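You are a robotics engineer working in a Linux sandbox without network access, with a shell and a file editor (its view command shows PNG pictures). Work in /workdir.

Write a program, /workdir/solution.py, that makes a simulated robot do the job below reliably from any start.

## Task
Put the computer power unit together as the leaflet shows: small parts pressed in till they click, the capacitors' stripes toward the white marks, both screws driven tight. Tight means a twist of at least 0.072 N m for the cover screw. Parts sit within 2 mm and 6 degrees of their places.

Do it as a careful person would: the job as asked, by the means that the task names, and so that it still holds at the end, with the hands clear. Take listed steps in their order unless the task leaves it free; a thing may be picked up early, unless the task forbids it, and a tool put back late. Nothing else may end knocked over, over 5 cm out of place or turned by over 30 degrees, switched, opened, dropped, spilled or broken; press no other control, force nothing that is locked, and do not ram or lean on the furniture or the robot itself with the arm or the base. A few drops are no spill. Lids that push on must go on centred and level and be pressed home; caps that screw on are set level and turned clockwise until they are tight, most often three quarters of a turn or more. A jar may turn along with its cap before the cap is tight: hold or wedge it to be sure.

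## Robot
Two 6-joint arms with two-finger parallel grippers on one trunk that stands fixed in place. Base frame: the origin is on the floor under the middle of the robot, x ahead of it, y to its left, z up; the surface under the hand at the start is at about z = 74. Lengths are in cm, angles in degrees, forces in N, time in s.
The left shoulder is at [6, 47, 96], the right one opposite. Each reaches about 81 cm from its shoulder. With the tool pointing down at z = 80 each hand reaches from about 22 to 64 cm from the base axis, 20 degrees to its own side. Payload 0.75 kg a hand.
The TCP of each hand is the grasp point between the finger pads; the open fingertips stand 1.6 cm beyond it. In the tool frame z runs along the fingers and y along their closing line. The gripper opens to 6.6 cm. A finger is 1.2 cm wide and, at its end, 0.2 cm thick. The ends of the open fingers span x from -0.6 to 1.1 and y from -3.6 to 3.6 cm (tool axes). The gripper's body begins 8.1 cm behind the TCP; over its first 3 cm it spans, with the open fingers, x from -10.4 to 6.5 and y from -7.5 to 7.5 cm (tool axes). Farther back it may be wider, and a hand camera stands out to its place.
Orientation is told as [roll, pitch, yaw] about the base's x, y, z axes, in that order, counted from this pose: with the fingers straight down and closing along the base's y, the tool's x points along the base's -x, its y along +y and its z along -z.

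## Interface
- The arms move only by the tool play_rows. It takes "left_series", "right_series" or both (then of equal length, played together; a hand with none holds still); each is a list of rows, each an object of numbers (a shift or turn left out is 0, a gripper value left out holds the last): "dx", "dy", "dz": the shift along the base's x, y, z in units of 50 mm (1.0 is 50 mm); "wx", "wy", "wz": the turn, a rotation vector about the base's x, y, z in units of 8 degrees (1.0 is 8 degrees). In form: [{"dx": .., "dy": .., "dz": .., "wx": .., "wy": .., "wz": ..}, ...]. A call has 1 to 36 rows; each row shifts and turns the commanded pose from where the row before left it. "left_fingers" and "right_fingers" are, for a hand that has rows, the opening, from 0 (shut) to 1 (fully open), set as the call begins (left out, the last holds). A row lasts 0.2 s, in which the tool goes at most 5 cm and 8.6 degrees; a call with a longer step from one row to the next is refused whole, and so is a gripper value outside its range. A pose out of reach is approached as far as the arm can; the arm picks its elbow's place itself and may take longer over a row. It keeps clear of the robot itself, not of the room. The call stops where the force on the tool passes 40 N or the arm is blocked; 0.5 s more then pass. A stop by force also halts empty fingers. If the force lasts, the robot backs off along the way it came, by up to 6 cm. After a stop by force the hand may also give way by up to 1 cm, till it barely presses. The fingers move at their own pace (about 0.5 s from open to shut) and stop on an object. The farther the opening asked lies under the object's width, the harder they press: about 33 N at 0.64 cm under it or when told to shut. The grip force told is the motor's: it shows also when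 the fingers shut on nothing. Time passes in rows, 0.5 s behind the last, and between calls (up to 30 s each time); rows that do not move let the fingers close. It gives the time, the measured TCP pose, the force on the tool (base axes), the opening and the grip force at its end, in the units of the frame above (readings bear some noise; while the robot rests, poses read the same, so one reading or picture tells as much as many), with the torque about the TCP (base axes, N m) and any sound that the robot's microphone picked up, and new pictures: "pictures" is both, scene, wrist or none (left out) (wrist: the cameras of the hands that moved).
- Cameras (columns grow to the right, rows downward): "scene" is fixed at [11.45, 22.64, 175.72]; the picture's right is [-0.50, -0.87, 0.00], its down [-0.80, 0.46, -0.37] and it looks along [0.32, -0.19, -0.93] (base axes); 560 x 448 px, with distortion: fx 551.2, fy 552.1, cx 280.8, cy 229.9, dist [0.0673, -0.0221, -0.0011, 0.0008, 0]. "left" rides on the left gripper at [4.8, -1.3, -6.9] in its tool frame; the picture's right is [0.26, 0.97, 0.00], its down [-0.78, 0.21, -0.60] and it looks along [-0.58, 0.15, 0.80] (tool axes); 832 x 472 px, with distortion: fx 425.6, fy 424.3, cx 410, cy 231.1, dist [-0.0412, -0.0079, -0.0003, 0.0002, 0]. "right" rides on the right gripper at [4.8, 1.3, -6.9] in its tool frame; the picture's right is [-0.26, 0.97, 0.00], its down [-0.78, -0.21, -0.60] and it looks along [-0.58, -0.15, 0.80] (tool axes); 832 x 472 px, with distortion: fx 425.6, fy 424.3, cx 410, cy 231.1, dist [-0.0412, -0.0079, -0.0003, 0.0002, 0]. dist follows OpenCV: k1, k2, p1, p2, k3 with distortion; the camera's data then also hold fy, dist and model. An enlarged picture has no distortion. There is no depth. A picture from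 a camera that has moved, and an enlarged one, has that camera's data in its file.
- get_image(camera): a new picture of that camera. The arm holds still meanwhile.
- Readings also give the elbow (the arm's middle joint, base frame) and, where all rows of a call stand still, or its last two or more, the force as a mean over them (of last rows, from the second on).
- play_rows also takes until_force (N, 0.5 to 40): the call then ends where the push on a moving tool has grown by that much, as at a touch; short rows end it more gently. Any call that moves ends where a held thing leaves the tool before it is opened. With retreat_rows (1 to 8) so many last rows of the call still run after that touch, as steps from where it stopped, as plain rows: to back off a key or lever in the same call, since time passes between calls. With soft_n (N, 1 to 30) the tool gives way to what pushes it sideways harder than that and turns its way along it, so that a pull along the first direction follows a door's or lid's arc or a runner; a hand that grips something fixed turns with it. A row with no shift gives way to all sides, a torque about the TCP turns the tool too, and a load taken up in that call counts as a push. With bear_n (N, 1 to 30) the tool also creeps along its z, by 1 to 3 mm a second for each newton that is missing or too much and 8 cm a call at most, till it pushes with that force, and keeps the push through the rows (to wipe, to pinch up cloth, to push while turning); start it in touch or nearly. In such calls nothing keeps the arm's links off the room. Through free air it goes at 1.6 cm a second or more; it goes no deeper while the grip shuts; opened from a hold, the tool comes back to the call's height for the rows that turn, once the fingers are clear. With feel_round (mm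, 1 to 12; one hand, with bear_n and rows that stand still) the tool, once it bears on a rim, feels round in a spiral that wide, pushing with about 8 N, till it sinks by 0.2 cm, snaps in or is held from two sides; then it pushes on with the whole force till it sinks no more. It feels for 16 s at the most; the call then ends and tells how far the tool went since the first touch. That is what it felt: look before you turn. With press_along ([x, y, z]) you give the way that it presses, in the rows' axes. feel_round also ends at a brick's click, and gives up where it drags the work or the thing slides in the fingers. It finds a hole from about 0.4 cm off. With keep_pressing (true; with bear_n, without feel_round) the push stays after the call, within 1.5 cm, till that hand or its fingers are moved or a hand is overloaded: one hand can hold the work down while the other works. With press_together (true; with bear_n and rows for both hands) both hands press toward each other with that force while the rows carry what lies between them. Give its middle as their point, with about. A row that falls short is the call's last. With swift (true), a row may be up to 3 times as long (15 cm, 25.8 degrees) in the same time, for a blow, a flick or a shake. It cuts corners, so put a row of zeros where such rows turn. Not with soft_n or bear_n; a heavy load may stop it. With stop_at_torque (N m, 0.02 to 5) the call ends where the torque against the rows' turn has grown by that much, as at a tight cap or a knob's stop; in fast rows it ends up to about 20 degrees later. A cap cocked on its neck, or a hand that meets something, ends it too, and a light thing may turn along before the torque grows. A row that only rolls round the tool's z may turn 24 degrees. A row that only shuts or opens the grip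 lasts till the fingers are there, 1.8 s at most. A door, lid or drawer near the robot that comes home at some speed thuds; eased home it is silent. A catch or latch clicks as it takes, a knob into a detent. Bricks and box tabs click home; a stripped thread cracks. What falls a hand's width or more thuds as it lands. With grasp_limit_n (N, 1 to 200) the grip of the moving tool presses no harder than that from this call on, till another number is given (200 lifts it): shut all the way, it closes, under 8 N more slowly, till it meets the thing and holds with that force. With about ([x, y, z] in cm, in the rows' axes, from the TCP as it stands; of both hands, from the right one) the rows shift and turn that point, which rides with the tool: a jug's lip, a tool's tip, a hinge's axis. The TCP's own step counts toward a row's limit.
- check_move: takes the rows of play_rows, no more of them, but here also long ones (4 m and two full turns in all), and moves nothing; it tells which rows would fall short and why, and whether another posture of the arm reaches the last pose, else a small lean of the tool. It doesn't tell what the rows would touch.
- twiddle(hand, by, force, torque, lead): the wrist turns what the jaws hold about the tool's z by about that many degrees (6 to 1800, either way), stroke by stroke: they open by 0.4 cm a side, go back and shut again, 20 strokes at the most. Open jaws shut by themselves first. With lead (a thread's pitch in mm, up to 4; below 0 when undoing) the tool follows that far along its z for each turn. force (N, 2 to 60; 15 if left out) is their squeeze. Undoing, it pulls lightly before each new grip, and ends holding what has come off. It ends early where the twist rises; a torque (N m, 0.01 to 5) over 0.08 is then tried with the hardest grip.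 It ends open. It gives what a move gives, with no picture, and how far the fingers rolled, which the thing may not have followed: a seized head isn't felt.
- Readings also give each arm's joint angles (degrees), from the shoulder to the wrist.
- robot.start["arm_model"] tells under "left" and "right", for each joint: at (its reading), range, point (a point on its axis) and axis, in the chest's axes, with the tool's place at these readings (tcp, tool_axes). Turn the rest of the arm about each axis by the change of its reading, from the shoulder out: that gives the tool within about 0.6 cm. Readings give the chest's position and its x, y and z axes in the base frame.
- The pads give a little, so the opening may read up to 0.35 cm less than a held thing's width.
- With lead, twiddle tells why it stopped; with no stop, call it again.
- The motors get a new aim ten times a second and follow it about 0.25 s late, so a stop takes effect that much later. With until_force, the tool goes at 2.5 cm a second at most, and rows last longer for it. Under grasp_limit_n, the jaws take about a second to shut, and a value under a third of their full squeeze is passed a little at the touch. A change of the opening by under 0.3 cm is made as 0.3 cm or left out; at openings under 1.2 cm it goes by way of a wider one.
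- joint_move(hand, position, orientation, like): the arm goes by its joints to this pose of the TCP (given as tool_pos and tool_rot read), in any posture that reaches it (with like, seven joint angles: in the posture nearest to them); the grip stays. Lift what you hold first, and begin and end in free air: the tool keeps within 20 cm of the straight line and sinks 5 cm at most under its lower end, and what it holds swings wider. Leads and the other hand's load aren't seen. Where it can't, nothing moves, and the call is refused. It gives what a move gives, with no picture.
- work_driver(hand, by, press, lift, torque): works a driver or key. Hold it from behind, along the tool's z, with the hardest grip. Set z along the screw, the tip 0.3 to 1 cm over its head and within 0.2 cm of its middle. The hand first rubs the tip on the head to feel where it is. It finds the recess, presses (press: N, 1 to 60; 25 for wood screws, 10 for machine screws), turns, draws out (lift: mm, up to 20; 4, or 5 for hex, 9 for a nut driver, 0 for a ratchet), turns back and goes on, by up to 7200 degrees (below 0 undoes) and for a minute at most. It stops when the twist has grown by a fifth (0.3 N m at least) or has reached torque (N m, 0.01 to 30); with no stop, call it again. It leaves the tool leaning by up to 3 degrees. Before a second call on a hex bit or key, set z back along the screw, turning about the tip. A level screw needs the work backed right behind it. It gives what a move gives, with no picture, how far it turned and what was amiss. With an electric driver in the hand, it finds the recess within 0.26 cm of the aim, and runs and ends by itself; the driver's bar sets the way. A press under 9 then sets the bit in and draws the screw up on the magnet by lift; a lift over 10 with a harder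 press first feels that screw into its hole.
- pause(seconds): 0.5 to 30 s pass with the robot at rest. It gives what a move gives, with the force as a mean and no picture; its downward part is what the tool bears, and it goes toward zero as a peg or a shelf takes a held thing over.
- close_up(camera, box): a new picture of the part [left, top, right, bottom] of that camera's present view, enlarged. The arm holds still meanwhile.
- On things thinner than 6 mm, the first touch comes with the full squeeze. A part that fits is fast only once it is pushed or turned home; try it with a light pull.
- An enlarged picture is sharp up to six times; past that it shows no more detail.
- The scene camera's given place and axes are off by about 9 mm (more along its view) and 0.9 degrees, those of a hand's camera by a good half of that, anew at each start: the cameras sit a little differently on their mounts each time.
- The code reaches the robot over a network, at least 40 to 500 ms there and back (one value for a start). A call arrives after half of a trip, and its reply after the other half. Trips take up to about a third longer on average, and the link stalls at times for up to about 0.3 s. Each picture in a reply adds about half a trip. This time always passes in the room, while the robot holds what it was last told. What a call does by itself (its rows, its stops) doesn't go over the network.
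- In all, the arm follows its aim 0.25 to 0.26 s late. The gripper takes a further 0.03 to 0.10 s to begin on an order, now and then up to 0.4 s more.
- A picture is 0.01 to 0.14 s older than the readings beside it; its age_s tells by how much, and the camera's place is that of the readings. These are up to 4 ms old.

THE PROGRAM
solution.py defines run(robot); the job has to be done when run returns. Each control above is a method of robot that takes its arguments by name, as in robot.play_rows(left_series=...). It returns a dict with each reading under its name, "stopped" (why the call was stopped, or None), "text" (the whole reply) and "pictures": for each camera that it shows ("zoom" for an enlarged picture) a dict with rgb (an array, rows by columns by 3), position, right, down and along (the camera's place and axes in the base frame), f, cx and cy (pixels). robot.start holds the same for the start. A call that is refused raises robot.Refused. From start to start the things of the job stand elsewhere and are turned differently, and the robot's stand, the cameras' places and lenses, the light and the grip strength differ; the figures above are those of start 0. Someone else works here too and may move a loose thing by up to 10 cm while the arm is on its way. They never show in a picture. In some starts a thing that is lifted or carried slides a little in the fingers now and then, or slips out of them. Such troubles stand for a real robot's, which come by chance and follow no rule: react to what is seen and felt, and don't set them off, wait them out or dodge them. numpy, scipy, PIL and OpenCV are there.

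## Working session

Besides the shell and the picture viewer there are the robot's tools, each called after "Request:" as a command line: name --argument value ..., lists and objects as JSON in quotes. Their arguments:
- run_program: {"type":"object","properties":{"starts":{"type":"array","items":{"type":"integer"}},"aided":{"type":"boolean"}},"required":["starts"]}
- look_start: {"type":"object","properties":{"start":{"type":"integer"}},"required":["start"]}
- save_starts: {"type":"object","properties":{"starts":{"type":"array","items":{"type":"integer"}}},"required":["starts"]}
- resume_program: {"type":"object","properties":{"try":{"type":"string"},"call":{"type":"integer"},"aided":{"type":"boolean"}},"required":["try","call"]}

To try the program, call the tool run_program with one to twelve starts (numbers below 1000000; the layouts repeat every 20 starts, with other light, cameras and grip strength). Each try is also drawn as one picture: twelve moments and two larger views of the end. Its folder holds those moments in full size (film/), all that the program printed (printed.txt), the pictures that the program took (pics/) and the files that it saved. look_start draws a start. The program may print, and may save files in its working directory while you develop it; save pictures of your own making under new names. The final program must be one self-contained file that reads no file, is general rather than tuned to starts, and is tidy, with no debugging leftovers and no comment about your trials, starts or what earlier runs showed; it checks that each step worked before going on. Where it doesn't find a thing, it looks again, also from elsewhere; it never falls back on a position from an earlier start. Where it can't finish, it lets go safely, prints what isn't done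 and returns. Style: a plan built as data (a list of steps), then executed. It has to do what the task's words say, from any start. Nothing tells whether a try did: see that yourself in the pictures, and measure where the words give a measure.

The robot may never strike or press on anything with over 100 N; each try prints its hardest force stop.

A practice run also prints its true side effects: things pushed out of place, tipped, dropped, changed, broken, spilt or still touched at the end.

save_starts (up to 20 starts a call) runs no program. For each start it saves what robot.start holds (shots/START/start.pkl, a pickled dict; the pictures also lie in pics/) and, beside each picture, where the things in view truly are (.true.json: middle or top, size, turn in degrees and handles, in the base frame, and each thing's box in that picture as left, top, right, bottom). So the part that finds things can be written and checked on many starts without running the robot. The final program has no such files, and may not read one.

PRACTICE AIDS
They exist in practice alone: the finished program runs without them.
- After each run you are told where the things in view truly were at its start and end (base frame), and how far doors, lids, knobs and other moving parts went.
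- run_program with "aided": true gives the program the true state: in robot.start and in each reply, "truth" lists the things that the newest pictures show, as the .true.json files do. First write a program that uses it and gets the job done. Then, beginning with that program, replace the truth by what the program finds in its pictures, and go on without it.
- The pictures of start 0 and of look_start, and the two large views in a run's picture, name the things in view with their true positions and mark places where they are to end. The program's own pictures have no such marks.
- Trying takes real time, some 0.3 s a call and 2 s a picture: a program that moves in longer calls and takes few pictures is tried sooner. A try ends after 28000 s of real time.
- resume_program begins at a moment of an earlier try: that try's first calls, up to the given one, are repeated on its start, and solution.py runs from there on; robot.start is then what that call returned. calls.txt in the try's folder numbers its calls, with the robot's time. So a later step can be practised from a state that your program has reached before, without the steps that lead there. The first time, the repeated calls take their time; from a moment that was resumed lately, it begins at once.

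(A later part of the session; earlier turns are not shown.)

```bash
cd /workdir && cat src/g_scene.py src/h_search.py
```

```text
# ---------------------------------------------------------------- what is where

MESHES = {name: Mesh(solids) for name, solids in dict(
    bench=bench_solids(), case=case_solids(), board=board_solids(), fuse=fuse_solids(), choke=choke_solids(),
    card=card_solids(), capacitor=capacitor_solids(), fan=fan_solids(), cover=cover_solids(), screw=screw_solids(),
    driver=driver_solids(), finger=finger_solids(), finger2=mirrored(finger_solids()), knuckle=knuckle_solids(),
    knuckle2=mirrored(knuckle_solids())).items()}
LEAFLET = Mesh([solid for k in range(26) for solid in box((17 + 0.5 * k, 40), (-34, 34), (-1.2, k), 'white')])
TRUNK = Mesh(box((-5, 17.2), (-62, 62), (70, 83.5), 'black'))
UNSEEN = Mesh(box((-15, 15), (-38, 42), (0, 9.3), 'black'))
ELBOW_ROOM = Mesh(post(0, 0, 8.0, (-8, 8), 'black'))
BENCH_HEIGHT = 75.2
TALL_PARTS = {'board', 'fan', 'cover'}

# Where the kit's holders keep their parts, and how closely.
HELD_READY = {
    'case': (pose((1, 0, 0)), (0.06, 0.06, 0.01, 0.05, 0.05, 0.5)),
    'board': (pose((6, 17.1, 1.36)), (0.1, 0.1, 0.03, 0.3, 0.3, 1)),
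    'fuse': (pose((-11.5, 17, 1.1)), (0.03, 0.05, 0.03, 1, 0.1, 1)),
    'card': (pose((-11.5, 26.5, 0.3)), (0.08, 0.05, 0.03, 1, 3, 2)),
    'driver': (pose((*DRIVER_STAND, 0)), (0.3, 0.3, 0.1, 3, 3, 0.1)),
}
LEAST_DOUBT = spread_of(0.01, 0.01, 0.01, 0.1, 0.1, 0.1)


def kind_of(name):
    return name.split()[0]


def finger_bodies(frame, opening, blind):
    return [Body(MESHES[name + suffix], frame, pose(sign * opening / 2 * Y), blind or name == 'knuckle')
            for name in ('finger', 'knuckle') for suffix, sign in (('', 1), ('2', -1))]


def locate_bench(views):
    """The pose of the work board in the base frame: the oblong that covers the most brown."""
    xs, ys = np.arange(-10, 110, 0.5), np.arange(-70, 80, 0.5)
    ground = np.stack(np.broadcast_arrays(xs[:, None], ys, BENCH_HEIGHT), -1)
    votes = np.zeros(ground.shape[:2], np.float32)
    for view in views:
        lit, hues = view.tones[..., 0] > 3.45, view.tones[..., 1:]
        hues = hues - np.median(hues[lit & (hues[..., 0] < np.median(hues[lit][:, 0]))], 0)
        brown = np.square((hues - (0.42, 0.04)) / (0.13, 0.05)).sum(-1) < 2.4
        pixels = view.project({'base': np.eye(4)}, ground)
        votes += look_up(np.float32(brown - 0.5 * (lit & (hues[..., 0] < 0.2))), pixels) * view.holds(pixels)
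    around = corners(*[np.arange(-45, 45.1, 0.5)] * 2, [0]).reshape(181, 181, 3)
    best = []
    for yaw in range(-12, 13, 2):
        outside = (np.abs(around @ turn(yaw * Z)[:, :2]) - (15, 38)).max(-1)
        shape = np.float32(2.0 * (outside < 0) - (outside < 4))
        _, score, _, (column, row) = cv2.minMaxLoc(cv2.filter2D(votes, -1, shape, borderType=cv2.BORDER_CONSTANT))
        best.append((score, xs[row], ys[column], yaw))
    _, x, y, yaw = max(best)
    return pose((x, y, BENCH_HEIGHT), turn(yaw * Z))


class Scene:
    """Beliefs about the parts, kept true by the pictures of the hand cameras."""

    def __init__(self, robot):
        self.robot = robot
        self.arms = {side: Arm(robot, side) for side in SIDES}
        self.beliefs = {name: Belief(name, 'world', place, spread_of(*doubt)) for name, (place, doubt) in HELD_READY.items()}
        self.last_seen, self.doubts, self.hold = {}, [], None

    def pose_of(self, name):
        if name in self.beliefs:
            return self.pose_of(self.beliefs[name].parent) @ self.beliefs[name].mean
        return self.arms[name].tool() if name in self.arms else np.eye(4)

    def poses(self):
        return {name: self.pose_of(name) for name in ['world', *self.arms, *self.beliefs]}

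    def bodies(self, without=()):
        return [Body(MESHES['bench'], 'world')] + [
            Body(MESHES[kind_of(name)], name) for name in self.beliefs if name not in without]

    def put(self, name, parent, place, doubt):
        """Believe that a part lies at this place in the world and from now on rides on parent."""
        self.beliefs[name] = Belief(name, parent, inverse(self.pose_of(parent)) @ place, spread_of(*doubt))

    def forget(self, name):
        self.last_seen[name] = self.pose_of(name)
        del self.beliefs[name]

    def loosen(self, name, spread):
        """Allow that a part has shifted since it was last seen."""
        self.beliefs[name] = self.beliefs[name]._replace(spread=self.beliefs[name].spread + spread)

    def terrain(self, arm, without=(), added=()):
        held = [name for name, belief in self.beliefs.items() if belief.parent in self.arms]
        things = [(body.mesh, self.pose_of(body.frame)) for body in self.bodies([*held, *without])]
        things += [(LEAFLET, np.eye(4)), (TRUNK, arm.ends()[0])] + [(UNSEEN, np.eye(4))] * bool(TALL_PARTS - set(self.beliefs))
        other = self.arms.get(self.beliefs['driver'].parent, arm)
        if other is not arm and 'driver' not in without:
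            things += [(ELBOW_ROOM, pose(point)) for point in other.spine()]
        return Terrain([*things, *added])

    def view(self, arm, around=None):
        """A new picture from a hand's camera, enlarged to take in some points if they are given."""
        if around is None:
            picture = self.robot.get_image(camera=arm.side)['pictures'][arm.side]
        else:
            picture = self.robot.close_up(camera=arm.side, box=self.zoom_box(arm, around))['pictures']['zoom']
        arm.crept(arm.locate, camera_pose(picture) @ inverse(arm.told_mount))
        fingers = [body for hand in self.arms.values() for body in finger_bodies(hand.side, hand.gape(), True)]
        return View(picture, arm.side, arm.mount, fingers)

    def zoom_box(self, arm, points):
        wide = self.robot.start['pictures'][arm.side]
        size = np.array(wide['rgb'].shape[1::-1])
        local = carry(inverse(arm.tool() @ arm.mount), points)
        pixels = wide['f'] * local[:, :2] / np.maximum(local[:, 2:], 2.0) + (wide['cx'], wide['cy'])
        low, high = np.clip(pixels.min(0), 0, size), np.clip(pixels.max(0), 0, size)
        half = size / 2 * np.clip(((high - low) / size).max(), 0.25, 1.0)
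        middle = np.clip((low + high) / 2, half, size - half)
        return [int(value) for value in (*(middle - half), *(middle + half))]

    def fit(self, arm, views):
        return Fit(views, self.bodies(), self.poses(), [arm.belief(), *self.beliefs.values()])

    def adopt(self, arm, fit):
        arm.learn(fit.belief(arm.side))
        for name, old in self.beliefs.items():
            new = fit.belief(name, old.parent)
            self.beliefs[name] = new._replace(spread=new.spread + LEAST_DOUBT * (np.diag(new.spread) < 0.98 * np.diag(old.spread)))

    def look(self, arm, around=None, wide=True, focus=None):
        """Bring the beliefs in line with new pictures: a wide one, and one enlarged around some points."""
        views = [self.view(arm)] if wide else []
        if around is not None:
            views.append(self.view(arm, around))
        fit, doubt = self.fit(arm, views), arm.belief().spread
        if np.trace(doubt[:3, :3]) > 0.3**2:
            fit.search(arm.side, doubt, (8, 4))
        fit.refine(10, 6, 4)
        if not self.registered(fit):
            fit = self.fit(arm, views).search(arm.side, 9 * doubt, (8, 4)).refine(10, 6, 4)
        if focus and fit.support(focus)[0] < 0.55:
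            axes = both(fit.poses[self.beliefs[focus].parent])
            slack = 16 * axes @ self.beliefs[focus].spread @ axes.T
            again = Fit(views, fit.bodies, fit.poses, fit.beliefs).search(focus, slack, (12, 6)).refine(8, 5, 4)
            fit = max(fit, again, key=lambda candidate: candidate.support(focus)[0])
        if self.registered(fit):
            self.adopt(arm, fit)
        return fit

    @staticmethod
    def registered(fit):
        share, count = fit.support('world', *fit.riders('case'))
        return share > 0.5 or count < 40

    def outline_of(self, name, margin=0.0, place=None):
        """The corners of a box around a part."""
        points = MESHES[kind_of(name)].points
        return carry(self.pose_of(name) if place is None else place, corners(*zip(points.min(0) - margin, points.max(0) + margin)))

    def calibrate_camera(self, arm):
        """Find where a camera sits on its hand from how the fingers show; returns a view with open fingers."""
        views = []
        for opening in (1.2, 2.6, 4.4, FULL_OPENING):
            arm.set_opening(opening)
            picture = self.robot.get_image(camera=arm.side)['pictures'][arm.side]
            views.append(View(picture, 'camera', np.eye(4), finger_bodies('hand', arm.opening, False)))
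        belief = Belief('camera', 'hand', arm.mount, spread_of(0.5, 0.5, 0.5, 0.5, 0.5, 0.5))
        fit = Fit(views, [], {'hand': np.eye(4), 'camera': arm.mount}, [belief])
        fit.search('camera', belief.spread, (12, 6)).refine(20, 10, 6, 4)
        if fit.support()[0] < 0.6:
            raise Trouble(f'the {arm.side} camera does not show its fingers clearly')
        arm.mount = fit.poses['camera']
        return picture

    def register(self, arm, picture):
        """Find the work board in an arm's first picture, and with it the arm's place in the world."""
        own = View(picture, 'base', arm.reading @ arm.mount)
        fixed = self.robot.get_image(camera='scene')['pictures']['scene']
        fixed = View(fixed, 'base', camera_pose(fixed))
        stands = [other.ends()[0] for other in self.arms.values() if other.errors.any()]
        stands += [inverse(locate_bench(views)) for views in ([own], [own, fixed], [fixed])]
        view, tries = View(picture, arm.side, arm.mount, finger_bodies(arm.side, arm.opening, True)), []
        for arm.stand in stands:
            fit = self.fit(arm, [view]).search(arm.side, arm.belief().spread, (16, 8, 4)).refine(12, 8, 5, 4)
            tries.append((fit.support()[0] * (fit.support()[1] > 150), arm.stand, fit))
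            if tries[-1][0] > 0.7:
                break
        support, arm.stand, fit = max(tries, key=lambda entry: entry[0])
        if support < 0.58:
            raise Trouble(f'the {arm.side} camera does not show the work board')
        self.adopt(arm, fit)
        return fit
# ---------------------------------------------------------------- finding loose parts


def lying(kind, rotation):
    """The pose in which a part rests on the bench, turned like this, with its middle over the origin."""
    points, middle = MESHES[kind].points @ rotation.T, rotation @ MESHES[kind].middle
    return pose((-middle[0], -middle[1], -points[:, 2].min()), rotation)


UPRIGHT = np.eye(3)
END_FOR_END = pose((0, 0, 4.0), turn(180 * X))
LETTERING = (-13.0, 0.8, 8.5)
# The paint that gives each loose part away, and the ways in which it can rest.
LOOSE = {
    'cover': ('slate', [lying('cover', UPRIGHT)]),
    'fan': ('black', [lying('fan', UPRIGHT)]),
    'capacitor': ('blue', [lying('capacitor', turn(-90 * Y)), lying('capacitor', UPRIGHT)]),
    'choke': ('copper', [lying('choke', turn(94 * X)), lying('choke', UPRIGHT)]),
    'screw': ('zinc', [lying('screw', turn(80 * X))]),
    'board': ('ochre', [lying('board', UPRIGHT)]),
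    'fuse': ('ivory', [lying('fuse', UPRIGHT)]),
    'card': ('green', [lying('card', turn(-90 * Y))]),
}
TONE_WIDTHS = {'brown': (0.4, 0.1, 0.04), 'copper': (0.45, 0.35, 0.16), 'blue': (0.45, 0.25, 0.09),
               'orange': (0.6, 0.3, 0.12), 'black': (0.5, 0.11, 0.04), 'slate': (0.55, 0.11, 0.04)}
Sighting = namedtuple('Sighting', 'match area support edges belief')


def is_big(kind):
    return MESHES[kind].radius > 4


def has_paint(indices, *paints):
    return np.isin(indices, [list(PAINTS).index(paint) for paint in paints])


def widened(mask, size):
    return cv2.dilate(mask.astype(np.uint8), np.ones((size, size), np.uint8)) > 0


class Evidence:
    """How much better than the bare bench or table each paint explains the pixels of a view."""

    def __init__(self, drawing, poses):
        self.view, self.poses, self.maps = drawing.view, poses, {}
        ground = self.view.on_level(poses, np.indices(drawing.paint.shape)[::-1].transpose(1, 2, 0), 0.0)
        beyond = np.maximum(np.abs(ground[..., 0]) - 15, np.abs(ground[..., 1]) - 38)
        bench, table = has_paint(drawing.paint, 'brown', 'line'), has_paint(drawing.paint, 'table') & (beyond < 18) & (ground[..., 0] > -15)
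        self.bare = ~widened(~(bench | table), 5) & ~widened(drawing.hidden, 15)
        cast = self.usual(self.view.tones, bench, tones(PAINTS['brown'][:3])) - tones(PAINTS['brown'][:3])
        self.tones = self.view.tones - cast
        grey = self.usual(self.tones, table & (beyond < 5), tones((175, 175, 170)))
        self.ground = np.where(bench, self.likelihood('brown'), self.likeness(grey, (0.25, 0.1, 0.04)))
        printed = (np.abs(ground[..., 0] - LETTERING[0]) < LETTERING[1]) & (np.abs(ground[..., 1]) < LETTERING[2])
        self.weights = np.float32(self.bare * np.where(printed, 0.4, 1.0))

    def usual(self, image, region, default):
        values = image[region & self.bare][::7]
        return np.median(values, 0) if len(values) > 70 else default

    def likeness(self, tone, widths):
        misses = (self.tones - tone) / np.float32(widths)
        return np.log(np.exp(-0.5 * np.einsum('ijk,ijk->ij', misses, misses)) + 0.03)

    def likelihood(self, paint):
        return self.likeness(tones(PAINTS[paint][:3]), TONE_WIDTHS.get(paint, (0.7, 0.13, 0.05)))

    def of(self, paint):
        """From -1, where a pixel is surely bare, to 1, where it surely has this paint."""
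        if paint not in self.maps:
            self.maps[paint] = np.float32(np.clip((self.likelihood(paint) - self.ground) / 2.5, -1, 1) * self.weights)
        return self.maps[paint]

    def hot_spots(self, kind, rest, count):
        """Places on the bench where much of a part's main paint shows."""
        mesh = MESHES[kind]
        height = carry(rest, mesh.middle)[2] * (1.2 if is_big(kind) else 1.0)
        ground = corners(np.arange(-17, 17, 0.2), np.arange(-40, 42, 0.2), [height]).reshape(170, -1, 3)
        pixels = self.view.project(self.poses, ground)
        seen = np.maximum(look_up(self.of(LOOSE[kind][0]), pixels), -0.2) * self.view.holds(pixels)
        heat = cv2.GaussianBlur(seen, (0, 0), 1.7 * mesh.radius)
        spots = []
        for _ in range(count):
            _, peak, _, (column, row) = cv2.minMaxLoc(heat)
            if peak > 0.1:
                spots.append(ground[row, column] * (1, 1, 0))
            cv2.circle(heat, (column, row), int(6 * mesh.radius), -1, -1)
        return spots

    def cover(self, kind, places):
        """For each of a stack of poses: how much of a part's outline has its paints, in square cm."""
        mesh = MESHES[kind]
        points, face, area = surface_points(mesh, 260)
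        local = inverse(self.view.camera(self.poses)) @ places
        turned = np.swapaxes(local[:, :3, :3], 1, 2)
        points = points @ turned + local[:, None, :3, 3]
        facing = -np.einsum('ijk,ijk->ij', mesh.normals[face] @ turned, points) / np.linalg.norm(points, axis=2)
        pixels = self.view.pixels(points)
        total = np.zeros(len(places))
        for paint in np.unique(mesh.paint[face]):
            mine = mesh.paint[face] == paint
            seen = look_up(self.of(list(PAINTS)[paint]), pixels[:, mine]) * self.view.holds(pixels[:, mine])
            total += area * (seen * np.maximum(facing[:, mine], 0)).sum(1)
        return total

    def best_place(self, kind, rest, spot, yaws):
        """The pose near a spot in which a part best fills what shows there."""
        reach, yaws = 0.6 * MESHES[kind].radius, np.asarray(yaws, float)
        for sweep in (12.0, 4.0, 0.0):
            shifts = spot + corners(*[np.linspace(-reach, reach, 7)] * 2, [0])
            places = np.repeat([pose(rotation=turn(yaw * Z)) @ rest for yaw in yaws], len(shifts), 0)
            places[:, :3, 3] += np.tile(shifts, (len(yaws), 1))
            scores = self.cover(kind, places)
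            best = int(np.argmax(scores))
            spot, reach = shifts[best % len(shifts)], reach / 3
            yaws = yaws[best // len(shifts)] + np.linspace(-sweep, sweep, 7)
        return places[best]


def agreement(fit, evidence, name):
    """How well the pixels that a part covers bear out its paints (-1 to 1), and their area in square cm."""
    drawing = next(drawing for drawing in fit.drawings if drawing.view is evidence.view)
    mine = (drawing.owner == [body.frame for body in drawing.bodies].index(name)) & evidence.bare
    total = sum(evidence.of(list(PAINTS)[paint])[mine & (drawing.paint == paint)].sum() for paint in np.unique(drawing.paint[mine]))
    return total / max(evidence.weights[mine].sum(), 1), float(np.square(drawing.depth[mine] / drawing.view.f).sum())


def resting_doubt(kind):
    return (1, 1, 0.04, 0.3, 0.3, 8) if is_big(kind) else (0.3, 0.3, 0.06, 4, 4, 10)


def evidence_in(scene, view, without=()):
    poses = scene.poses()
    return Evidence(Drawing(view, scene.bodies(without), poses), poses)


def sightings(scene, evidence, name, rest, spot):
    """The ways in which a part may rest near a spot, each fitted to the picture, the best first."""
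    kind, found = kind_of(name), []
    others = [body._replace(blind=body.frame != 'world') for body in scene.bodies([name])]
    for yaws in np.arange(0, 180 if kind == 'cover' else 360, 15).reshape(2, -1):
        place = evidence.best_place(kind, rest, spot, yaws)
        belief = Belief(name, 'world', place, spread_of(*resting_doubt(kind)))
        fit = Fit([evidence.view], others + [Body(MESHES[kind], name)], {**evidence.poses, name: place}, [belief])
        if is_big(kind):
            fit.search(name, spread_of(1, 1, 0.01, 0.1, 0.1, 8), (8, 4), 600).refine(8)
        fit.refine(5, 3)
        match, area = agreement(fit, evidence, name)
        found.append(Sighting(match, area, *fit.support(name), fit.belief(name)))
    return sorted(found, key=merit, reverse=True)


def merit(sighting):
    return sighting.match * sighting.area * sighting.support


def plausible(sighting, kind, strict):
    middle = carry(sighting.belief.mean, MESHES[kind].middle)
    enough = sighting.area > (0.45 if strict else 0.2) * MESHES[kind].radius**2 * (0.5 if is_big(kind) else 1.0)
    return (enough and abs(middle[0]) < 19 and abs(middle[1]) < 42 and sighting.match > (0.55 if strict else 0.4)
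            and sighting.support > (0.66 if strict else 0.5) and sighting.edges > (35 if strict else 6))


def spot_part(scene, arm, view, name):
    """Look for a missing part in a view, and confirm it enlarged; tells whether it was found."""
    kind, evidence = kind_of(name), evidence_in(scene, view)
    rests = LOOSE[kind][1]
    hunches = [sightings(scene, evidence, name, rest, spot)[0] for rest in rests
               for spot in evidence.hot_spots(kind, rest, 2 if is_big(kind) else 4)]
    tried = []
    for hunch in sorted(hunches, key=merit, reverse=True):
        spot = carry(hunch.belief.mean, MESHES[kind].middle) * (1, 1, 0)
        if not plausible(hunch, kind, False) or any(norm(spot - other) < 1.5 for other in tried):
            continue
        tried.append(spot)
        close = evidence_in(scene, scene.view(arm, scene.outline_of(name, 2.0, hunch.belief.mean)))
        best = max((sightings(scene, close, name, rest, spot)[0] for rest in rests), key=merit)
        if plausible(best, kind, True):
            scene.beliefs[name] = best.belief._replace(spread=best.belief.spread + spread_of(0.15, 0.15, 0.02, 0.5, 0.5, 1))
            return True
    return False


def facing_shown(scene, view, name):
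    """The pose of a fan or capacitor, turned round where its marks say so; None if no marked face is in sight."""
    place = scene.pose_of(name)
    eye = carry(inverse(place), view.camera(scene.poses())[:3, 3]) - MESHES[kind_of(name)].middle
    circle = np.array([turn(angle * Z) @ -X for angle in range(0, 360, 4)])

    def shades(points):
        pixels = view.project(scene.poses(), carry(place, points))
        return look_up(view.tones, pixels) if view.holds(pixels, 3).all() else None

    if kind_of(name) == 'fan':
        hub = shades(0.8 * circle @ turn(90 * X) + (0, math.copysign(1.3, eye[1]), 4.05))
        if hub is None or abs(unit(eye)[1]) < 0.35:
            return None
        return place if (np.median(hub[:, 1]) > 0.6) == (eye[1] > 0) else place @ pose(rotation=turn(180 * Z))
    if eye[2] < 0:
        place, eye = place @ END_FOR_END, eye * (1, -1, -1)
    rim, disc = shades(0.92 * circle + 4 * Z), shades(0.45 * circle + 4 * Z)
    if rim is None or unit(eye - 2 * Z)[2] < 0.35:
        return None
    pale = sum(np.roll(rim[:, 0] + 0.5 * rim[:, 1], k) for k in range(-5, 6)) / 11
    if pale.max() - np.median(pale) + np.median(disc[:, 1]) - np.median(rim[:, 1]) < 0.65:
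        return place @ END_FOR_END
    return place @ pose(rotation=turn(4 * np.argmax(pale) * Z))
```

```bash
cd /workdir && cat src/e_arm.py src/f_terrain.py
```

```text
# ---------------------------------------------------------------- arms

SIDES = {'left': 1, 'right': -1}
FULL_OPENING = 6.6
ROW_SHIFT, ROW_TURN = 5.0, 8.0
FRICTION_BAND = np.array([0.2, 0.58, 0.24, 0.06, 0.05, 0.15])
ROCKING = np.array([0, 0, 0, 0, 0, 1.2])
GRAVITY_SAG = np.array([0.0, -1.4, -0.2, 0.0, 0.0, 0.0])
STIFFNESS = np.array([0.75, 4.6, 4.0, 0.33, 0.65, 0.18])
WANDER = np.array([0.05, 0.05, 0.05, 0.2, 0.2, 0.2])


class Trouble(Exception):
    """A step went wrong; the text tells how."""


def camera_pose(picture):
    axes = np.c_[picture['right'], picture['down'], picture['along']]
    return pose(picture['position'], Rotation.from_matrix(axes).as_matrix())


def as_row(step):
    return dict(zip(('dx', 'dy', 'dz', 'wx', 'wy', 'wz'), (step / np.repeat([ROW_SHIFT, ROW_TURN], 3)).tolist()))


def rows_between(start, end):
    step = gap(start, end)
    count = int(max(norm(step[:3]) / ROW_SHIFT, norm(step[3:]) / ROW_TURN) / 0.95) + 1
    return [as_row(step / count)] * count


class Motors:
    """Drives an arm by its joint readings.

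    A joint moves only once its command is ahead of it by its friction band. That
    lead is tracked, and is added to each move in the way that the joint has to go.
    """

    def __init__(self, robot, side):
        self.robot, self.side = robot, side
        self.kinematics = Kinematics((6.0, 47.0 * SIDES[side], 96.0), -SIDES[side])
        self.lead, self.push, self.clicks = np.zeros(6), np.zeros(6), 0
        self.read(robot.start)

    def read(self, reply):
        side = self.side
        rotation = Rotation.from_euler('xyz', reply[side + '_tool_rot'], degrees=True).as_matrix() @ DOWN
        self.reply = reply
        self.locate(pose(reply[side + '_tool_pos'], rotation))
        self.opening = reply[side + '_gripper_width']
        self.force = np.array(reply.get(side + '_mean force', reply[side + '_force']))
        self.clicks += 'snap' in reply['text'] or 'click' in reply['text']

    def locate(self, reading):
        self.reading, self.joints = reading, self.kinematics.backward(reading)

    def crept(self, note, news):
        """Note where the arm is after it has stood still: its joints creep towards the command meanwhile."""
        command = self.joints + self.lead
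        note(news)
        self.lead = command - self.joints

    def leverage(self, joints):
        """How much each joint is loaded, against a hand that is 50 cm out."""
        return np.array([1, norm((self.kinematics.forward(joints)[:3, 3] - self.kinematics.shoulder)[:2]) / 50, 1, 1, 1, 1])

    def rows(self, commands):
        tools = [self.kinematics.forward(q + GRAVITY_SAG * self.leverage(q)) for q in [self.joints + self.lead, *commands]]
        return [row for start, end in zip(tools, tools[1:]) for row in rows_between(start, end)]

    def play(self, commands, fine=False, **options):
        """Lead the command through these joint angles; tells whether every row was played.

        The robot ignores steps under about a millimetre, so fine moves rock the hand a little as they go.
        """
        if not np.isfinite(commands).all():
            raise Trouble(f'the {self.side} hand cannot reach that far')
        if fine:
            commands = [q + ROCKING * (-1)**k for k, q in enumerate(commands + commands[-1:])] + commands[-1:]
        rows = self.rows(commands)
        for first in range(0, len(rows), 36):
            self.read(self.robot.play_rows(**{self.side + '_series': rows[first:first + 36]}, **options))
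            if self.reply['stopped'] or 'out of reach' in self.reply['text']:
                self.lead, self.push = np.zeros(6), np.zeros(6)
                return False
        self.lead = commands[-1] - self.joints
        return True

    def follow(self, path, touching=False, pushes=None, **options):
        """Move along these joint angles, with a further lead for each if it is to push; tells whether every row was played."""
        band = FRICTION_BAND * self.leverage(path[-1])
        lead, way, commands = self.lead - self.push, np.zeros(6), []
        last = turned = self.joints
        for joints in path:
            now = np.where(np.abs(joints - last) > 0.03, np.sign(joints - last), 0)
            turned = np.where(now * way < 0, last, turned)
            way, last = np.where(now, now, way), np.where(now, joints, last)
            lead = np.where(now, now * np.maximum(band, now * lead), lead)
            commands.append(joints + lead)
        pushes = np.zeros((len(commands), 6)) if pushes is None else pushes
        commands, self.push = list(commands + pushes), pushes[-1]
        if not self.play(commands + commands[-1:], **options):
            return False
        if not touching:
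            self.lead = np.where((self.joints - turned) * way > 0.1, way * band, self.lead)
        return True

    def set_opening(self, width, wait=3):
        fingers = {self.side + '_fingers': float(np.clip(width / FULL_OPENING, 0, 1))}
        self.play([self.joints + self.lead] * wait, **fingers)

    def gape(self):
        """The true gap between the fingers; the reading is less while they squeeze."""
        return self.opening + 0.15 * (self.reply[self.side + '_finger_force'] > 15)

    def may_reach(self, joints):
        """Whether the robot finds this posture clear of its own body."""
        tools = [self.kinematics.forward(q) for q in np.linspace(self.joints, joints, 8)]
        rows = [as_row(gap(start, end)) for start, end in zip(tools, tools[1:])]
        return "robot's body" not in self.robot.check_move(**{self.side + '_series': rows})['text']


class Arm(Motors):
    """An arm in the world's axes. A Kalman filter learns, from each look, where the hand truly is.

    Its state holds four errors of six numbers each: of the robot's stand, of the
    joint readings, of the hand on the wrist, and a small rest that wanders as the arm moves.
    """

    def __init__(self, robot, side):
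        self.errors, self.stand = np.zeros(24), np.eye(4)
        self.doubt = spread_of(1.5, 1.5, 1, 0.4, 0.4, 2, *[2.0] * 6, *[0.12] * 3, *[0.7] * 3, *WANDER)
        self.reading, self.failed_poses = None, []
        super().__init__(robot, side)
        self.mount = self.told_mount = inverse(self.reading) @ camera_pose(robot.start['pictures'][side])

    def locate(self, reading):
        before = self.reading
        super().locate(reading)
        if before is not None:
            kept = math.exp(-norm(gap(before, self.reading) / np.repeat([8.0, 25.0], 3)))
            fade = np.r_[np.ones(18), np.full(6, kept)]
            self.errors *= fade
            self.doubt *= np.outer(fade, fade)
            self.doubt[18:, 18:] += (1 - kept**2) * spread_of(*WANDER)

    def ends(self):
        stand, _, hand, wander = self.errors.reshape(4, 6)
        return nudged(np.eye(4), stand) @ self.stand, nudged(np.eye(4), hand + wander)

    def tool(self, joints=None):
        stand, hand = self.ends()
        return stand @ self.kinematics.forward((self.joints if joints is None else joints) + self.errors[6:12]) @ hand

    def joints_for(self, tools):
        stand, hand = self.ends()
        return self.kinematics.backward(inverse(stand) @ tools @ inverse(hand)) - self.errors[6:12]

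    def jacobian(self, joints=None):
        joints = self.joints if joints is None else joints
        return both(self.ends()[0]) @ self.kinematics.jacobian(joints + self.errors[6:12])

    def spine(self):
        """Points along the hand and the forearm."""
        tool, points, _ = self.kinematics.chain(self.joints + self.errors[6:12])
        return carry(self.ends()[0], np.linspace([tool[:3, 3], points[3]], points[[3, 2]], 4).reshape(-1, 3))

    def sensitivity(self):
        tool = self.tool()
        return np.hstack([lever(tool[:3, 3]), self.jacobian(), both(tool), both(tool)])

    def belief(self):
        rows = self.sensitivity()
        return Belief(self.side, 'world', self.tool(), rows @ self.doubt @ rows.T)

    def learn(self, belief):
        """Take over what a fit made of this arm's own belief."""
        rows, before = self.sensitivity(), self.belief().spread
        gain = self.doubt @ rows.T @ np.linalg.inv(before)
        for _ in range(3):
            self.errors += gain @ gap(self.tool(), belief.mean)
        self.doubt -= gain @ (before - belief.spread) @ gain.T
# ---------------------------------------------------------------- keeping clear

MARGINS = np.array([0.1, 0.2, 0.4, 0.8, 1.5, 2.5, 4.5])


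def lattice(xs, ys, zs, spacing):
    """Points on the faces of a box."""
    axes = [np.linspace(a, b, int(math.ceil((b - a) / spacing)) + 1) for a, b in (xs, ys, zs)]
    points = corners(*axes)
    return points[((points == points.min(0)) | (points == points.max(0))).any(1)]


def finger_outline():
    """Points on the finger of the +y side, with the grade of margin that each needs."""
    points = []
    for z in (1.6, 1.25, 0.9, 0.45, 0.0, -0.6, -1.2, -2.0, -2.8, -3.6):
        part = (1.6 - z) / 5.2
        for x in np.linspace(-0.2 - 1.8 * part, 0.8 + 1.2 * part, 3 + int(3 * part)):
            points += [(x, y, z, 0 if z > -0.1 else 1) for y in (0.5 * part, 0.16 + 2.25 * part)]
    knuckle = lattice((-2.8, 2.8), (0.55, 3.2), (-7.0, -4.5), 1.4)
    return np.vstack([points, np.c_[knuckle, np.full(len(knuckle), 2)]])


FINGER = finger_outline()
PALM = np.vstack([np.c_[points, np.full(len(points), grade)] for points, grade in (
    (lattice((-3.1, 3.1), (-7.5, 7.5), (-9.6, -7.2), 1.6), 3),
    (lattice((3.1, 6.5), (-2.6, 2.6), (-9.6, -6.9), 1.8), 3),
    (lattice((-2.1, 2.1), (-2.1, 2.1), (-2.3, 0), 1.5) @ turn(-25 * Y) + (-8.25, 0, -10.4), 3),
    (lattice((-3.0, 3.0), (-3.0, 3.0), (-22.0, -10.0), 3.0), 4))])


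def hand_outline(opening):
    finger = FINGER + (0, opening / 2, 0, 0)
    return np.vstack([finger, finger * (1, -1, 1, 1), PALM])


def surface_points(mesh, count):
    """Points strewn evenly over a mesh, the face of each, and the area that each stands for."""
    a, b, c = (mesh.points[mesh.faces[:, k]] for k in range(3))
    areas = np.cumsum(np.linalg.norm(np.cross(b - a, c - a), axis=1) / 2)
    face = np.searchsorted(areas, (np.arange(count) + 0.5) / count * areas[-1])
    u, v = np.sqrt(np.arange(count) * 0.7549 % 1)[:, None], (np.arange(count) * 0.5698 % 1)[:, None]
    return a[face] * (1 - u) + b[face] * u * (1 - v) + c[face] * u * v, face, areas[-1] / count


class Terrain:
    """How high things stand over each spot. What clears it may also rise straight up."""

    CELL, CORNER, SHAPE = 0.1, np.array([-40.0, -60.0]), (800, 1200)

    def __init__(self, things):
        heights = np.full(self.SHAPE, -1.2, np.float32)
        tops = np.vstack([carry(place, mesh.points)[mesh.faces[mesh.normals @ place[2, :3] > -0.01]]
                          for mesh, place in things])
        outlines = np.rint((tops[..., 1::-1] - self.CORNER[::-1]) / self.CELL * 16).astype(np.int32)
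        levels = tops[..., 2].max(1)
        for k in np.argsort(levels):
            cv2.fillConvexPoly(heights, outlines[k], float(levels[k]), shift=4)
        self.heights, self.grown = heights, np.empty((len(MARGINS), *self.SHAPE), np.float32)
        reached = 0
        for grade, margin in enumerate(MARGINS):
            for reached in range(reached + 1, round(margin / self.CELL) + 1):
                shape = cv2.MORPH_CROSS if reached % 2 else cv2.MORPH_RECT
                heights = cv2.dilate(heights, cv2.getStructuringElement(shape, (3, 3)))
            self.grown[grade] = heights + 0.8 * margin

    def cells(self, points):
        cells = np.clip((points[..., :2] - self.CORNER) / self.CELL + 0.5, 0, np.subtract(self.SHAPE, 1)).astype(int)
        return cells[..., 0], cells[..., 1]

    def room(self, points, grades):
        """How far each point lies over the terrain grown by the margin of its grade."""
        return points[..., 2] - self.grown[(np.clip(grades, 0, len(MARGINS) - 1), *self.cells(points))]

    def clearance(self, tools, outline, extra=0):
        """The least room of an outline, for each of a stack of poses."""
        points = outline[:, :3] @ np.swapaxes(tools[:, :3, :3], 1, 2) + tools[:, None, :3, 3]
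        return self.room(points, outline[:, 3].astype(int) + extra).min(1)

    def forearm_clearance(self, arm, joints):
        swing, upper = np.radians(arm.kinematics.sense * joints[:, 0]), np.radians(joints[:, 1] + UPPER_ARM_BEND)
        lower = np.radians(joints[:, 1] + joints[:, 2])
        along = np.linspace(0.3, 1.0, 6) * FOREARM
        out = UPPER_ARM * np.sin(upper)[:, None] + np.sin(lower)[:, None] * along
        up = UPPER_ARM * np.cos(upper)[:, None] + np.cos(lower)[:, None] * along
        points = np.stack([out * np.cos(swing)[:, None], out * np.sin(swing)[:, None], up - 2.0], -1)
        return self.room(carry(arm.ends()[0], points + arm.kinematics.shoulder), 6).min(1)

    def in_sight(self, eyes, target):
        """Whether the target can be seen from each of these places."""
        rays = eyes - target
        steps = np.arange(1.0, 20.0, 0.2)[:, None, None] * rays / np.linalg.norm(rays, axis=1, keepdims=True) + target
        return (steps[..., 2] > self.heights[self.cells(steps)]).all(0)


def strain(joints):
    """How awkward postures are; infinite where the arm cannot hold them or steer well."""
    with np.errstate(invalid='ignore'):
        slack = np.minimum(joints - JOINT_LOW, JOINT_HIGH - joints).min(-1)
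        stretch = joints[..., 2] - UPPER_ARM_BEND
        usable = (slack > 3) & (stretch > 14) & (joints[..., 4] > 12)
        cost = (np.maximum(35 - stretch, 0) / 20)**2 + (np.maximum(30 - joints[..., 4], 0) / 18)**2
        cost += (np.maximum(15 - slack, 0) / 12)**2 + (joints[..., 3] / 150)**2
    return np.where(usable, cost, np.inf)


def eased(count):
    return (1 - np.cos(np.linspace(0, np.pi, count + 1)[1:])) / 2


def straight(arm, start, end, pace=1.0):
    """Joint angles along the straight line between two poses, a row apart."""
    step = gap(start, end)
    count = int(1.6 * max(norm(step[:3]) / pace, norm(step[3:]) / (3 * pace))) + 1
    return arm.joints_for(np.array([nudged(start, step * part) for part in eased(count)]))


def arch(start, end, rise):
    """Joint angles from one posture to another, with the shoulder raised on the way."""
    count = int(1.6 * max(np.abs((end - start) * (2.2, 2.2, 1.5, 1, 1, 0.7)).max() / 9, rise / 3)) + 2
    parts = eased(count)
    path = start + parts[:, None] * (end - start)
    lift = rise * 2 * np.sqrt(parts * (1 - parts))
    path[:, 1] -= lift
    path[:, 4] = np.clip(path[:, 4] + lift * np.cos(np.radians(path[:, 3])), 5, JOINT_HIGH[4] - 3)
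    return path


def way_to(arm, goal, terrain, outline):
    """Joint angles that lead to a pose: straight up, over everything, and straight down."""
    def stairs(tool, margin):
        lifts = np.array([0.0, 1.5, 3.0, 5.0, 7.0, 9.0, 12.0, 15.0, 18.0, 22.0])
        tools = np.array([shifted(tool, lift * Z) for lift in lifts])
        joints = arm.joints_for(tools)
        fine = (joints[:, 2] > UPPER_ARM_BEND + 12) & (joints > JOINT_LOW).all(1) & (joints < JOINT_HIGH).all(1)
        fine = (fine | (lifts == 0)) & np.isfinite(joints).all(1) & (terrain.clearance(tools, outline, margin) > 0)
        return list(zip(lifts[fine], tools[fine], joints[fine]))[:3]

    start = arm.tool()
    for near, far in ((2, 3), (2, 2), (1, 2), (1, 1), (0, 1), (0, 0)):
        choices = [(up[0] + down[0] + 0.7 * rise, up, down, rise)
                   for up in stairs(start, near) for down in stairs(goal, near) for rise in (0, 4, 8, 13, 19, 27)]
        for _, up, down, rise in sorted(choices, key=lambda choice: choice[0]):
            path = arch(up[2], down[2], rise)
            dense = np.linspace(np.vstack([up[2], path[:-1]]), path, 3, endpoint=False).reshape(-1, 6)
            tools = np.array([arm.tool(joints) for joints in dense])
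            away = np.minimum(*[np.linalg.norm(tools[:, :3, 3] - end[1][:3, 3], axis=1) for end in (up, down)]) > 4
            if (terrain.clearance(tools, outline, near).min() > -0.1 and terrain.forearm_clearance(arm, dense).min() > 0
                    and (terrain.clearance(tools, outline, far)[away] > 0).all()):
                return [*(straight(arm, start, up[1]) if up[0] else ()), *path,
                        *(straight(arm, down[1], goal) if down[0] else ())]
    return None
```

```bash
cd /workdir && cat dev/t.py dev/hooks.py dev/rec.py dev/full.py dev/mk.py dev/why.py
```

```text
exec(open('/workdir/dev/off.py').read())
exec(open('/workdir/dev/rec.py').read()); exec(open('/workdir/dev/hooks.py').read())
def scene_at(run,name):
    R=loadrec(run); n=[n for n in R['notes'] if n['tag']=='snap' and n['name']==name][-1]
    rep=[r for c,k,r in R['log'][:n['call']] if 'left_tool_pos' in r][-1]
    return restore(Fake({'start':rep}),n['state'])
class Frozen(Scene):
    def __init__(s,note):
        s.P=note['poses']; s.arms={k:None for k in SIDES}; s.hold=None
        s.beliefs={n:Belief(n,p,inverse(s.P[p])@s.P[n],spread_of(.1,.1,.1,2,2,2)) for n,p in note['parents'].items()}
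    def pose_of(s,n): return s.P[n] if n in SIDES else Scene.pose_of(s,n)
def view_of(R,note,k=0): return View(picof(R,note['pics'][k]),note['side'],note['mount'],finger_bodies(note['side'],note['gape'],True))
def crop(v,poses,p,r=3.0,size=200):
    px=v.project(poses,np.array([p],float))[0]; d=norm(v.camera(poses)[:3,3]-p); h=max(int(r*v.f/d),4)
    M=np.float32([[size/2/h,0,size/2-px[0]*size/2/h],[0,size/2/h,size/2-px[1]*size/2/h]]); return cv2.warpAffine(v.rgb,M,(size,size),flags=cv2.INTER_CUBIC)
def all_pics(R): return [q for n,k,r in R['log'] for q in r['pictures'].values()]
def zooms_after(R,note):
    """enlarged pictures taken right after a look, from the same place"""
    out=[]; 
    for n,k,r in R['log'][note['call']:]:
        if n!='close_up': break
        out.append(View(picof(R,r['pictures']['zoom']),note['side'],note['mount'],finger_bodies(note['side'],note['gape'],True)))
    return out
def instrument(robot):
    old=Scene.adopt
    def adopt(S,arm,fit):
        robot.note('look',side=arm.side,poses=fit.poses,before=S.poses(),mount=arm.mount,gape=arm.gape(),pics=[v.index for v in fit.views],support={n:fit.support(n) for n in fit.poses},parents={n:b.parent for n,b in S.beliefs.items()})
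        old(S,arm,fit)
    Scene.adopt=adopt
    init=View.__init__
    def vinit(v,picture,*a,**k): init(v,picture,*a,**k); v.index=picture.get('index')
    View.__init__=vinit
def snapshot(S,tag):
    st=dict(beliefs={n:tuple(b) for n,b in S.beliefs.items()},extra={k:v for k,v in vars(S).items() if k not in('robot','arms','beliefs','hold')},
            hold={k:(tuple(v) if k=='grasp' else v) for k,v in vars(S.hold).items() if k not in ('scene','arm','helper')} if S.hold else None,
            arms={s:{k:v for k,v in vars(a).items() if k not in('robot','kinematics','reply')} for s,a in S.arms.items()},
            wide={s:{k:v for k,v in S.robot.start['pictures'][s].items() if k!='rgb'} for s in S.arms})
    S.robot.note('snap',name=tag,state=st); print('SNAP',tag,'call',len(S.robot.log)+S.robot.base)
def restore(robot,st):
    robot.start=dict(robot.start); robot.start['pictures']={s:dict(p,rgb=np.zeros((472,832,3),np.uint8)) for s,p in st['wide'].items()}
    S=Scene(robot); S.beliefs={n:Belief(*b) for n,b in st['beliefs'].items()}; vars(S).update(st['extra'])
    if st.get('hold'):
        S.hold=Driver.__new__(Driver); vars(S.hold).update({k:(Grasp(*v) if k=='grasp' else v) for k,v in st['hold'].items()},scene=S,arm=S.arms['right'],helper=S.arms['left'])
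    for s,a in S.arms.items():
        vars(a).update(st['arms'][s])
        if 'told_mount' not in st['arms'][s]: a.told_mount=TOLD0[s]
        a.crept(a.read,robot.start)
    return S
Recorder.base=0
TOLD0={s:np.array(m) for s,m in {'left': [[0.25665787185464833, -0.7741103248157537, -0.578688121382054, 4.804037574830012], [0.9665022860761922, 0.20572887299101522, 0.1534567099456418, -1.2480795429292542], [0.00026043144404004664, -0.5986892648373568, 0.8009813333305389, -6.905846829617829], [0.0, 0.0, 0.0, 1.0]], 'right': [[-0.25620152866852064, -0.7746355652753939, -0.5781872687273419, 4.755389290191996], [0.9666227621871533, -0.2059967606978659, -0.1523344025611542, 1.2461388001309643], [-0.0011010583957298762, -0.5979172815636428, 0.801557054786465, -6.911006496128863], [0.0, 0.0, 0.0, 1.0]]}.items()}
import pickle,time,traceback,copy
np.set_printoptions(precision=2,suppress=True,linewidth=200)
class Recorder:
    def __init__(s,robot):
        s.robot=robot; s.start=robot.start; s.Refused=robot.Refused; s.log=[]; s.notes=[]; s.npic=0; s.t0=time.time(); s.inside=0
    def __getattr__(s,name):
        if name.startswith('__'): raise AttributeError(name)
        def call(**k):
            t=time.time(); r=getattr(s.robot,name)(**k); s.inside+=time.time()-t
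            for p in (r.get('pictures') or {}).values(): p['index']=s.npic; s.npic+=1
            s.log.append((name,k,slim(r))); return r
        return call
    def note(s,tag,**k): s.notes.append(dict(tag=tag,call=len(s.log),**copy.deepcopy(k)))
    def save(s):
        pickle.dump(dict(base=s.base,start=slim(s.start),log=s.log,notes=s.notes),open('rec.pkl','wb'))
        print('calls',len(s.log),'pics',s.npic,'real %.0f s, robot %.0f s'%(time.time()-s.t0,s.inside))
def slim(r):
    r=dict(r); r['pictures']={c:{k:v for k,v in p.items() if k!='rgb'} for c,p in (r.get('pictures') or {}).items()}; return r
def short(T): return '(%.2f %.2f %.2f|%.0f %.0f %.0f)'%(*T[:3,3],*turn_vector(T))
import builtins
TRACE=[]
def print(*a,**k):
    t=' '.join(map(str,a)); TRACE.append(t)
    if not t.startswith(('  [','SNAP','Done','Not done')) and TRACE.count(t)==1: builtins.print(t[:1500 if 'Traceback' in t else 90],flush=True)
def trace(robot):
    G=globals()
    def say(*a): print('  [%d t%.0f]'%(len(robot.log)+robot.base,next((r['time'] for n,k,r in reversed(robot.log) if 'time' in r),0)),*a,flush=True)
    def wrap(owner,name,tell):
        old=owner[name] if isinstance(owner,dict) else getattr(owner,name)
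        def new(*a,**k):
            t=time.process_time(); r=old(*a,**k); m=tell(r,time.process_time()-t,*a,**k)
            if m: say(m)
            return r
        owner.__setitem__(name,new) if isinstance(owner,dict) else setattr(owner,name,new)
    def look(fit,t,S,arm,around=None,wide=True,focus=None):
        s='look %s%s reg %.2f/%d'%(arm.side[0],'w'*wide+'z'*(around is not None),*fit.support('world',*fit.riders('case')))
        if focus: s+=' %s %.2f/%d %s'%(focus,*fit.support(focus),short(inverse(S.pose_of('case'))@S.pose_of(focus)))
        return s+' pic %s'%fit.views[-1].index
    wrap(Scene,'look',look)
    wrap(Scene,'forget',lambda r,t,S,n:'FORGET '+n)
    wrap(G,'spot_part',lambda r,t,S,a,v,n:r and 'spotted %s %s'%(n,short(S.pose_of(n))))
    wrap(G,'plan_move',lambda m,t,S,n,*a:m and 'PLAN %s %s lean %.0f>%.0f w%.1f final %s to %s cpu %.0f'%(n,m.arm.side,*[math.degrees(math.acos(min(1,-(p@m.grasp.tool)[2,2]))) for p in (S.pose_of(n),m.target)],m.grasp.width,m.final,short(m.target),t))
    wrap(G,'trim',lambda r,t,a,g,p,*x:'trim left %s'%tip_error(a,g,p))
    wrap(G,'lower',lambda r,t,a,g,p,*x:'lower left %s F %s'%(tip_error(a,g,p),a.force))
    wrap(G,'press',lambda r,t,a,p,m:'pressed clicks %d'%a.clicks)
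    wrap(Hold,'pick',lambda r,t,H:'picked %s opening %.2f'%(H.name,H.arm.opening))
    wrap(G,'plan_fetch',lambda m,t,S,n:'FETCH %s %s %s w%.1f span %.1f'%(n,m.arm.side,short(S.pose_of(n)@m.grasp.tool),m.grasp.width,m.grasp.span))
    wrap(G,'travel',lambda r,t,S,a,g,o=None:'travel %s %s q %s cpu %.1f'%(a.side,short(a.tool()),np.round(a.joints).astype(int),t))
    wrap(G,'examine',lambda r,t,S,n:'examined %s %s'%(n,short(S.pose_of(n))))
    wrap(G,'sits_right',lambda r,t,S,a,n,f:'sits_right %s %s'%(r,short(S.beliefs[n].mean)))
    wrap(G,'best_stroke',lambda r,t,*a:len(a[1])>8 and 'stroke %s'%(r,))
    wrap(G,'reckon_screw',lambda r,t,S,n,turned:'turned %.0f'%turned)
    wrap(Motors,'play',lambda r,t,a,*x,**k:(not r or 'heard' in a.reply['text']) and 'PLAY %s %s: %s'%(a.side,r,' | '.join(l for l in a.reply['text'].split('\n') if any(w in l for w in ('heard','stop','reach')))[:200]))
    tw=Driver.twists
    def twists(D,c,first,span,force):
        got=[]
        try:
            for x in tw(D,c,first,span,force): got.append(x[1]); yield x
        finally: say('twists from',first,'F',force,np.array(got))
    Driver.twists=twists
    wrap(Driver,'stroke',lambda r,t,*a:'STROKE %s'%(r,))
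    wrap(Driver,'seat',lambda r,t,D,head,angle:'seated %s'%(D.scene.pose_of('driver')[:3,3]-head()))
def run(robot):
    robot=Recorder(robot); instrument(robot); trace(robot)
    try:
        if 'STATE' in globals(): S=restore(robot,STATE); S.last_seen=getattr(S,'last_seen',{}); S.doubts=getattr(S,'doubts',[])
        else: S=Scene(robot)
        def snapped(k,f):
            def g(S,*a): f(S,*a); snapshot(S,'s%d'%k)
            return g
        carry_out(S,[(t,snapped(k,f),*a) for k,(t,f,*a) in enumerate(PLAN) if FIRST<=k<=LAST])
    except Exception: print(traceback.format_exc()[-1500:])
    robot.save(); open('trace.txt','w').write('\n'.join(TRACE)+'\n')
"""mk.py [RUN SNAP] [last]: traced build of solution.py; with RUN and SNAP (sK) it resumes after that plan step."""
import sys,pickle,glob,base64,zlib,subprocess
a=sys.argv[1:]; text=''; first=0; x=[p for p in a if p.endswith('.py')]; a=[p for p in a if p not in x]
if len(a)>=2:
    run,name=a[:2]; a=a[2:]
    R=pickle.load(open(sorted(glob.glob(f'/workdir/runs/{run}*'))[0]+'/rec.pkl','rb'))
    n=[n for n in R['notes'] if n['tag']=='snap' and n['name']==name][-1]
    base=R.get('base',0)+n['call']; first=int(name[1:])+1 if name[1:].isdigit() else 0
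    text='import base64,zlib\nSTATE=pickle.loads(zlib.decompress(base64.b64decode(%r)))\nRecorder.base=%d\n'%(base64.b64encode(zlib.compress(pickle.dumps(n['state']))),base)
    print('resume at call',base)
open('/workdir/dev/state.py','w').write(text+'FIRST,LAST=%d,%d\n'%(first,int(a[0]) if a else 99))
subprocess.run(['python3','build.py','dev/rec.py','dev/hooks.py','dev/state.py','dev/full.py',*x],cwd='/workdir')
exec(open('/workdir/dev/plansim.py').read().split("if __name__")[0])
def why(S,arm,terrain,place,grasps,lift,top=6):
    rows=[]
    for g in grasps:
        t=place@g.tool; lean=math.degrees(math.acos(np.clip(-t[2,2],-1,1)))
        if lean>STEEPEST_LEAN: continue
        j=arm.joints_for(t[None]); s0=strain(j)[0]; s1=strain(arm.joints_for(shifted(t,lift*Z)[None]))[0]
        o=hand_outline(g.span+2*LEAST_PLAY); pts=carry(t,o[:,:3]); room=terrain.room(pts,o[:,3].astype(int)); k=np.argmin(room)
        fc=terrain.forearm_clearance(arm,j)[0] if np.isfinite(j).all() else np.nan
        bad=(not np.isfinite(s0))*2+(not np.isfinite(s1))*1+max(-room[k],0)
        rows.append((bad,'%s lean %2.0f z(%5.2f %5.2f) cam %4.0f w%.1f strain %.1f %.1f room %.2f at tool%s world%s fore %.1f'%(arm.side[0],lean,t[0,2],t[1,2],heading(t[:3,0]),g.span,s0,s1,room[k],o[k],pts[k],fc)))
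    for b,r in sorted(rows)[:top]: print('  ',r)
def install_before(S,upto):
    for name,parent,seat in [('board','case',BOARD_SEAT),('fuse','board',(*FUSE_CLIPS,1.1)),('choke','board',(*CHOKE_SOCKET,.1)),('card','board',(*CARD_SLOT,.17)),('capacitor 1','board',(*RINGS[1],0.08)),('capacitor 2','board',(*RINGS[0],0.08)),('fan','case',(*FAN_SLOT,.2)),('cover','case',(0,0,.7))]:
        if name==upto: return S.pose_of(parent)@pose(seat)
        S.put(name,parent,S.pose_of(parent)@pose(seat),[.1]*6)
```

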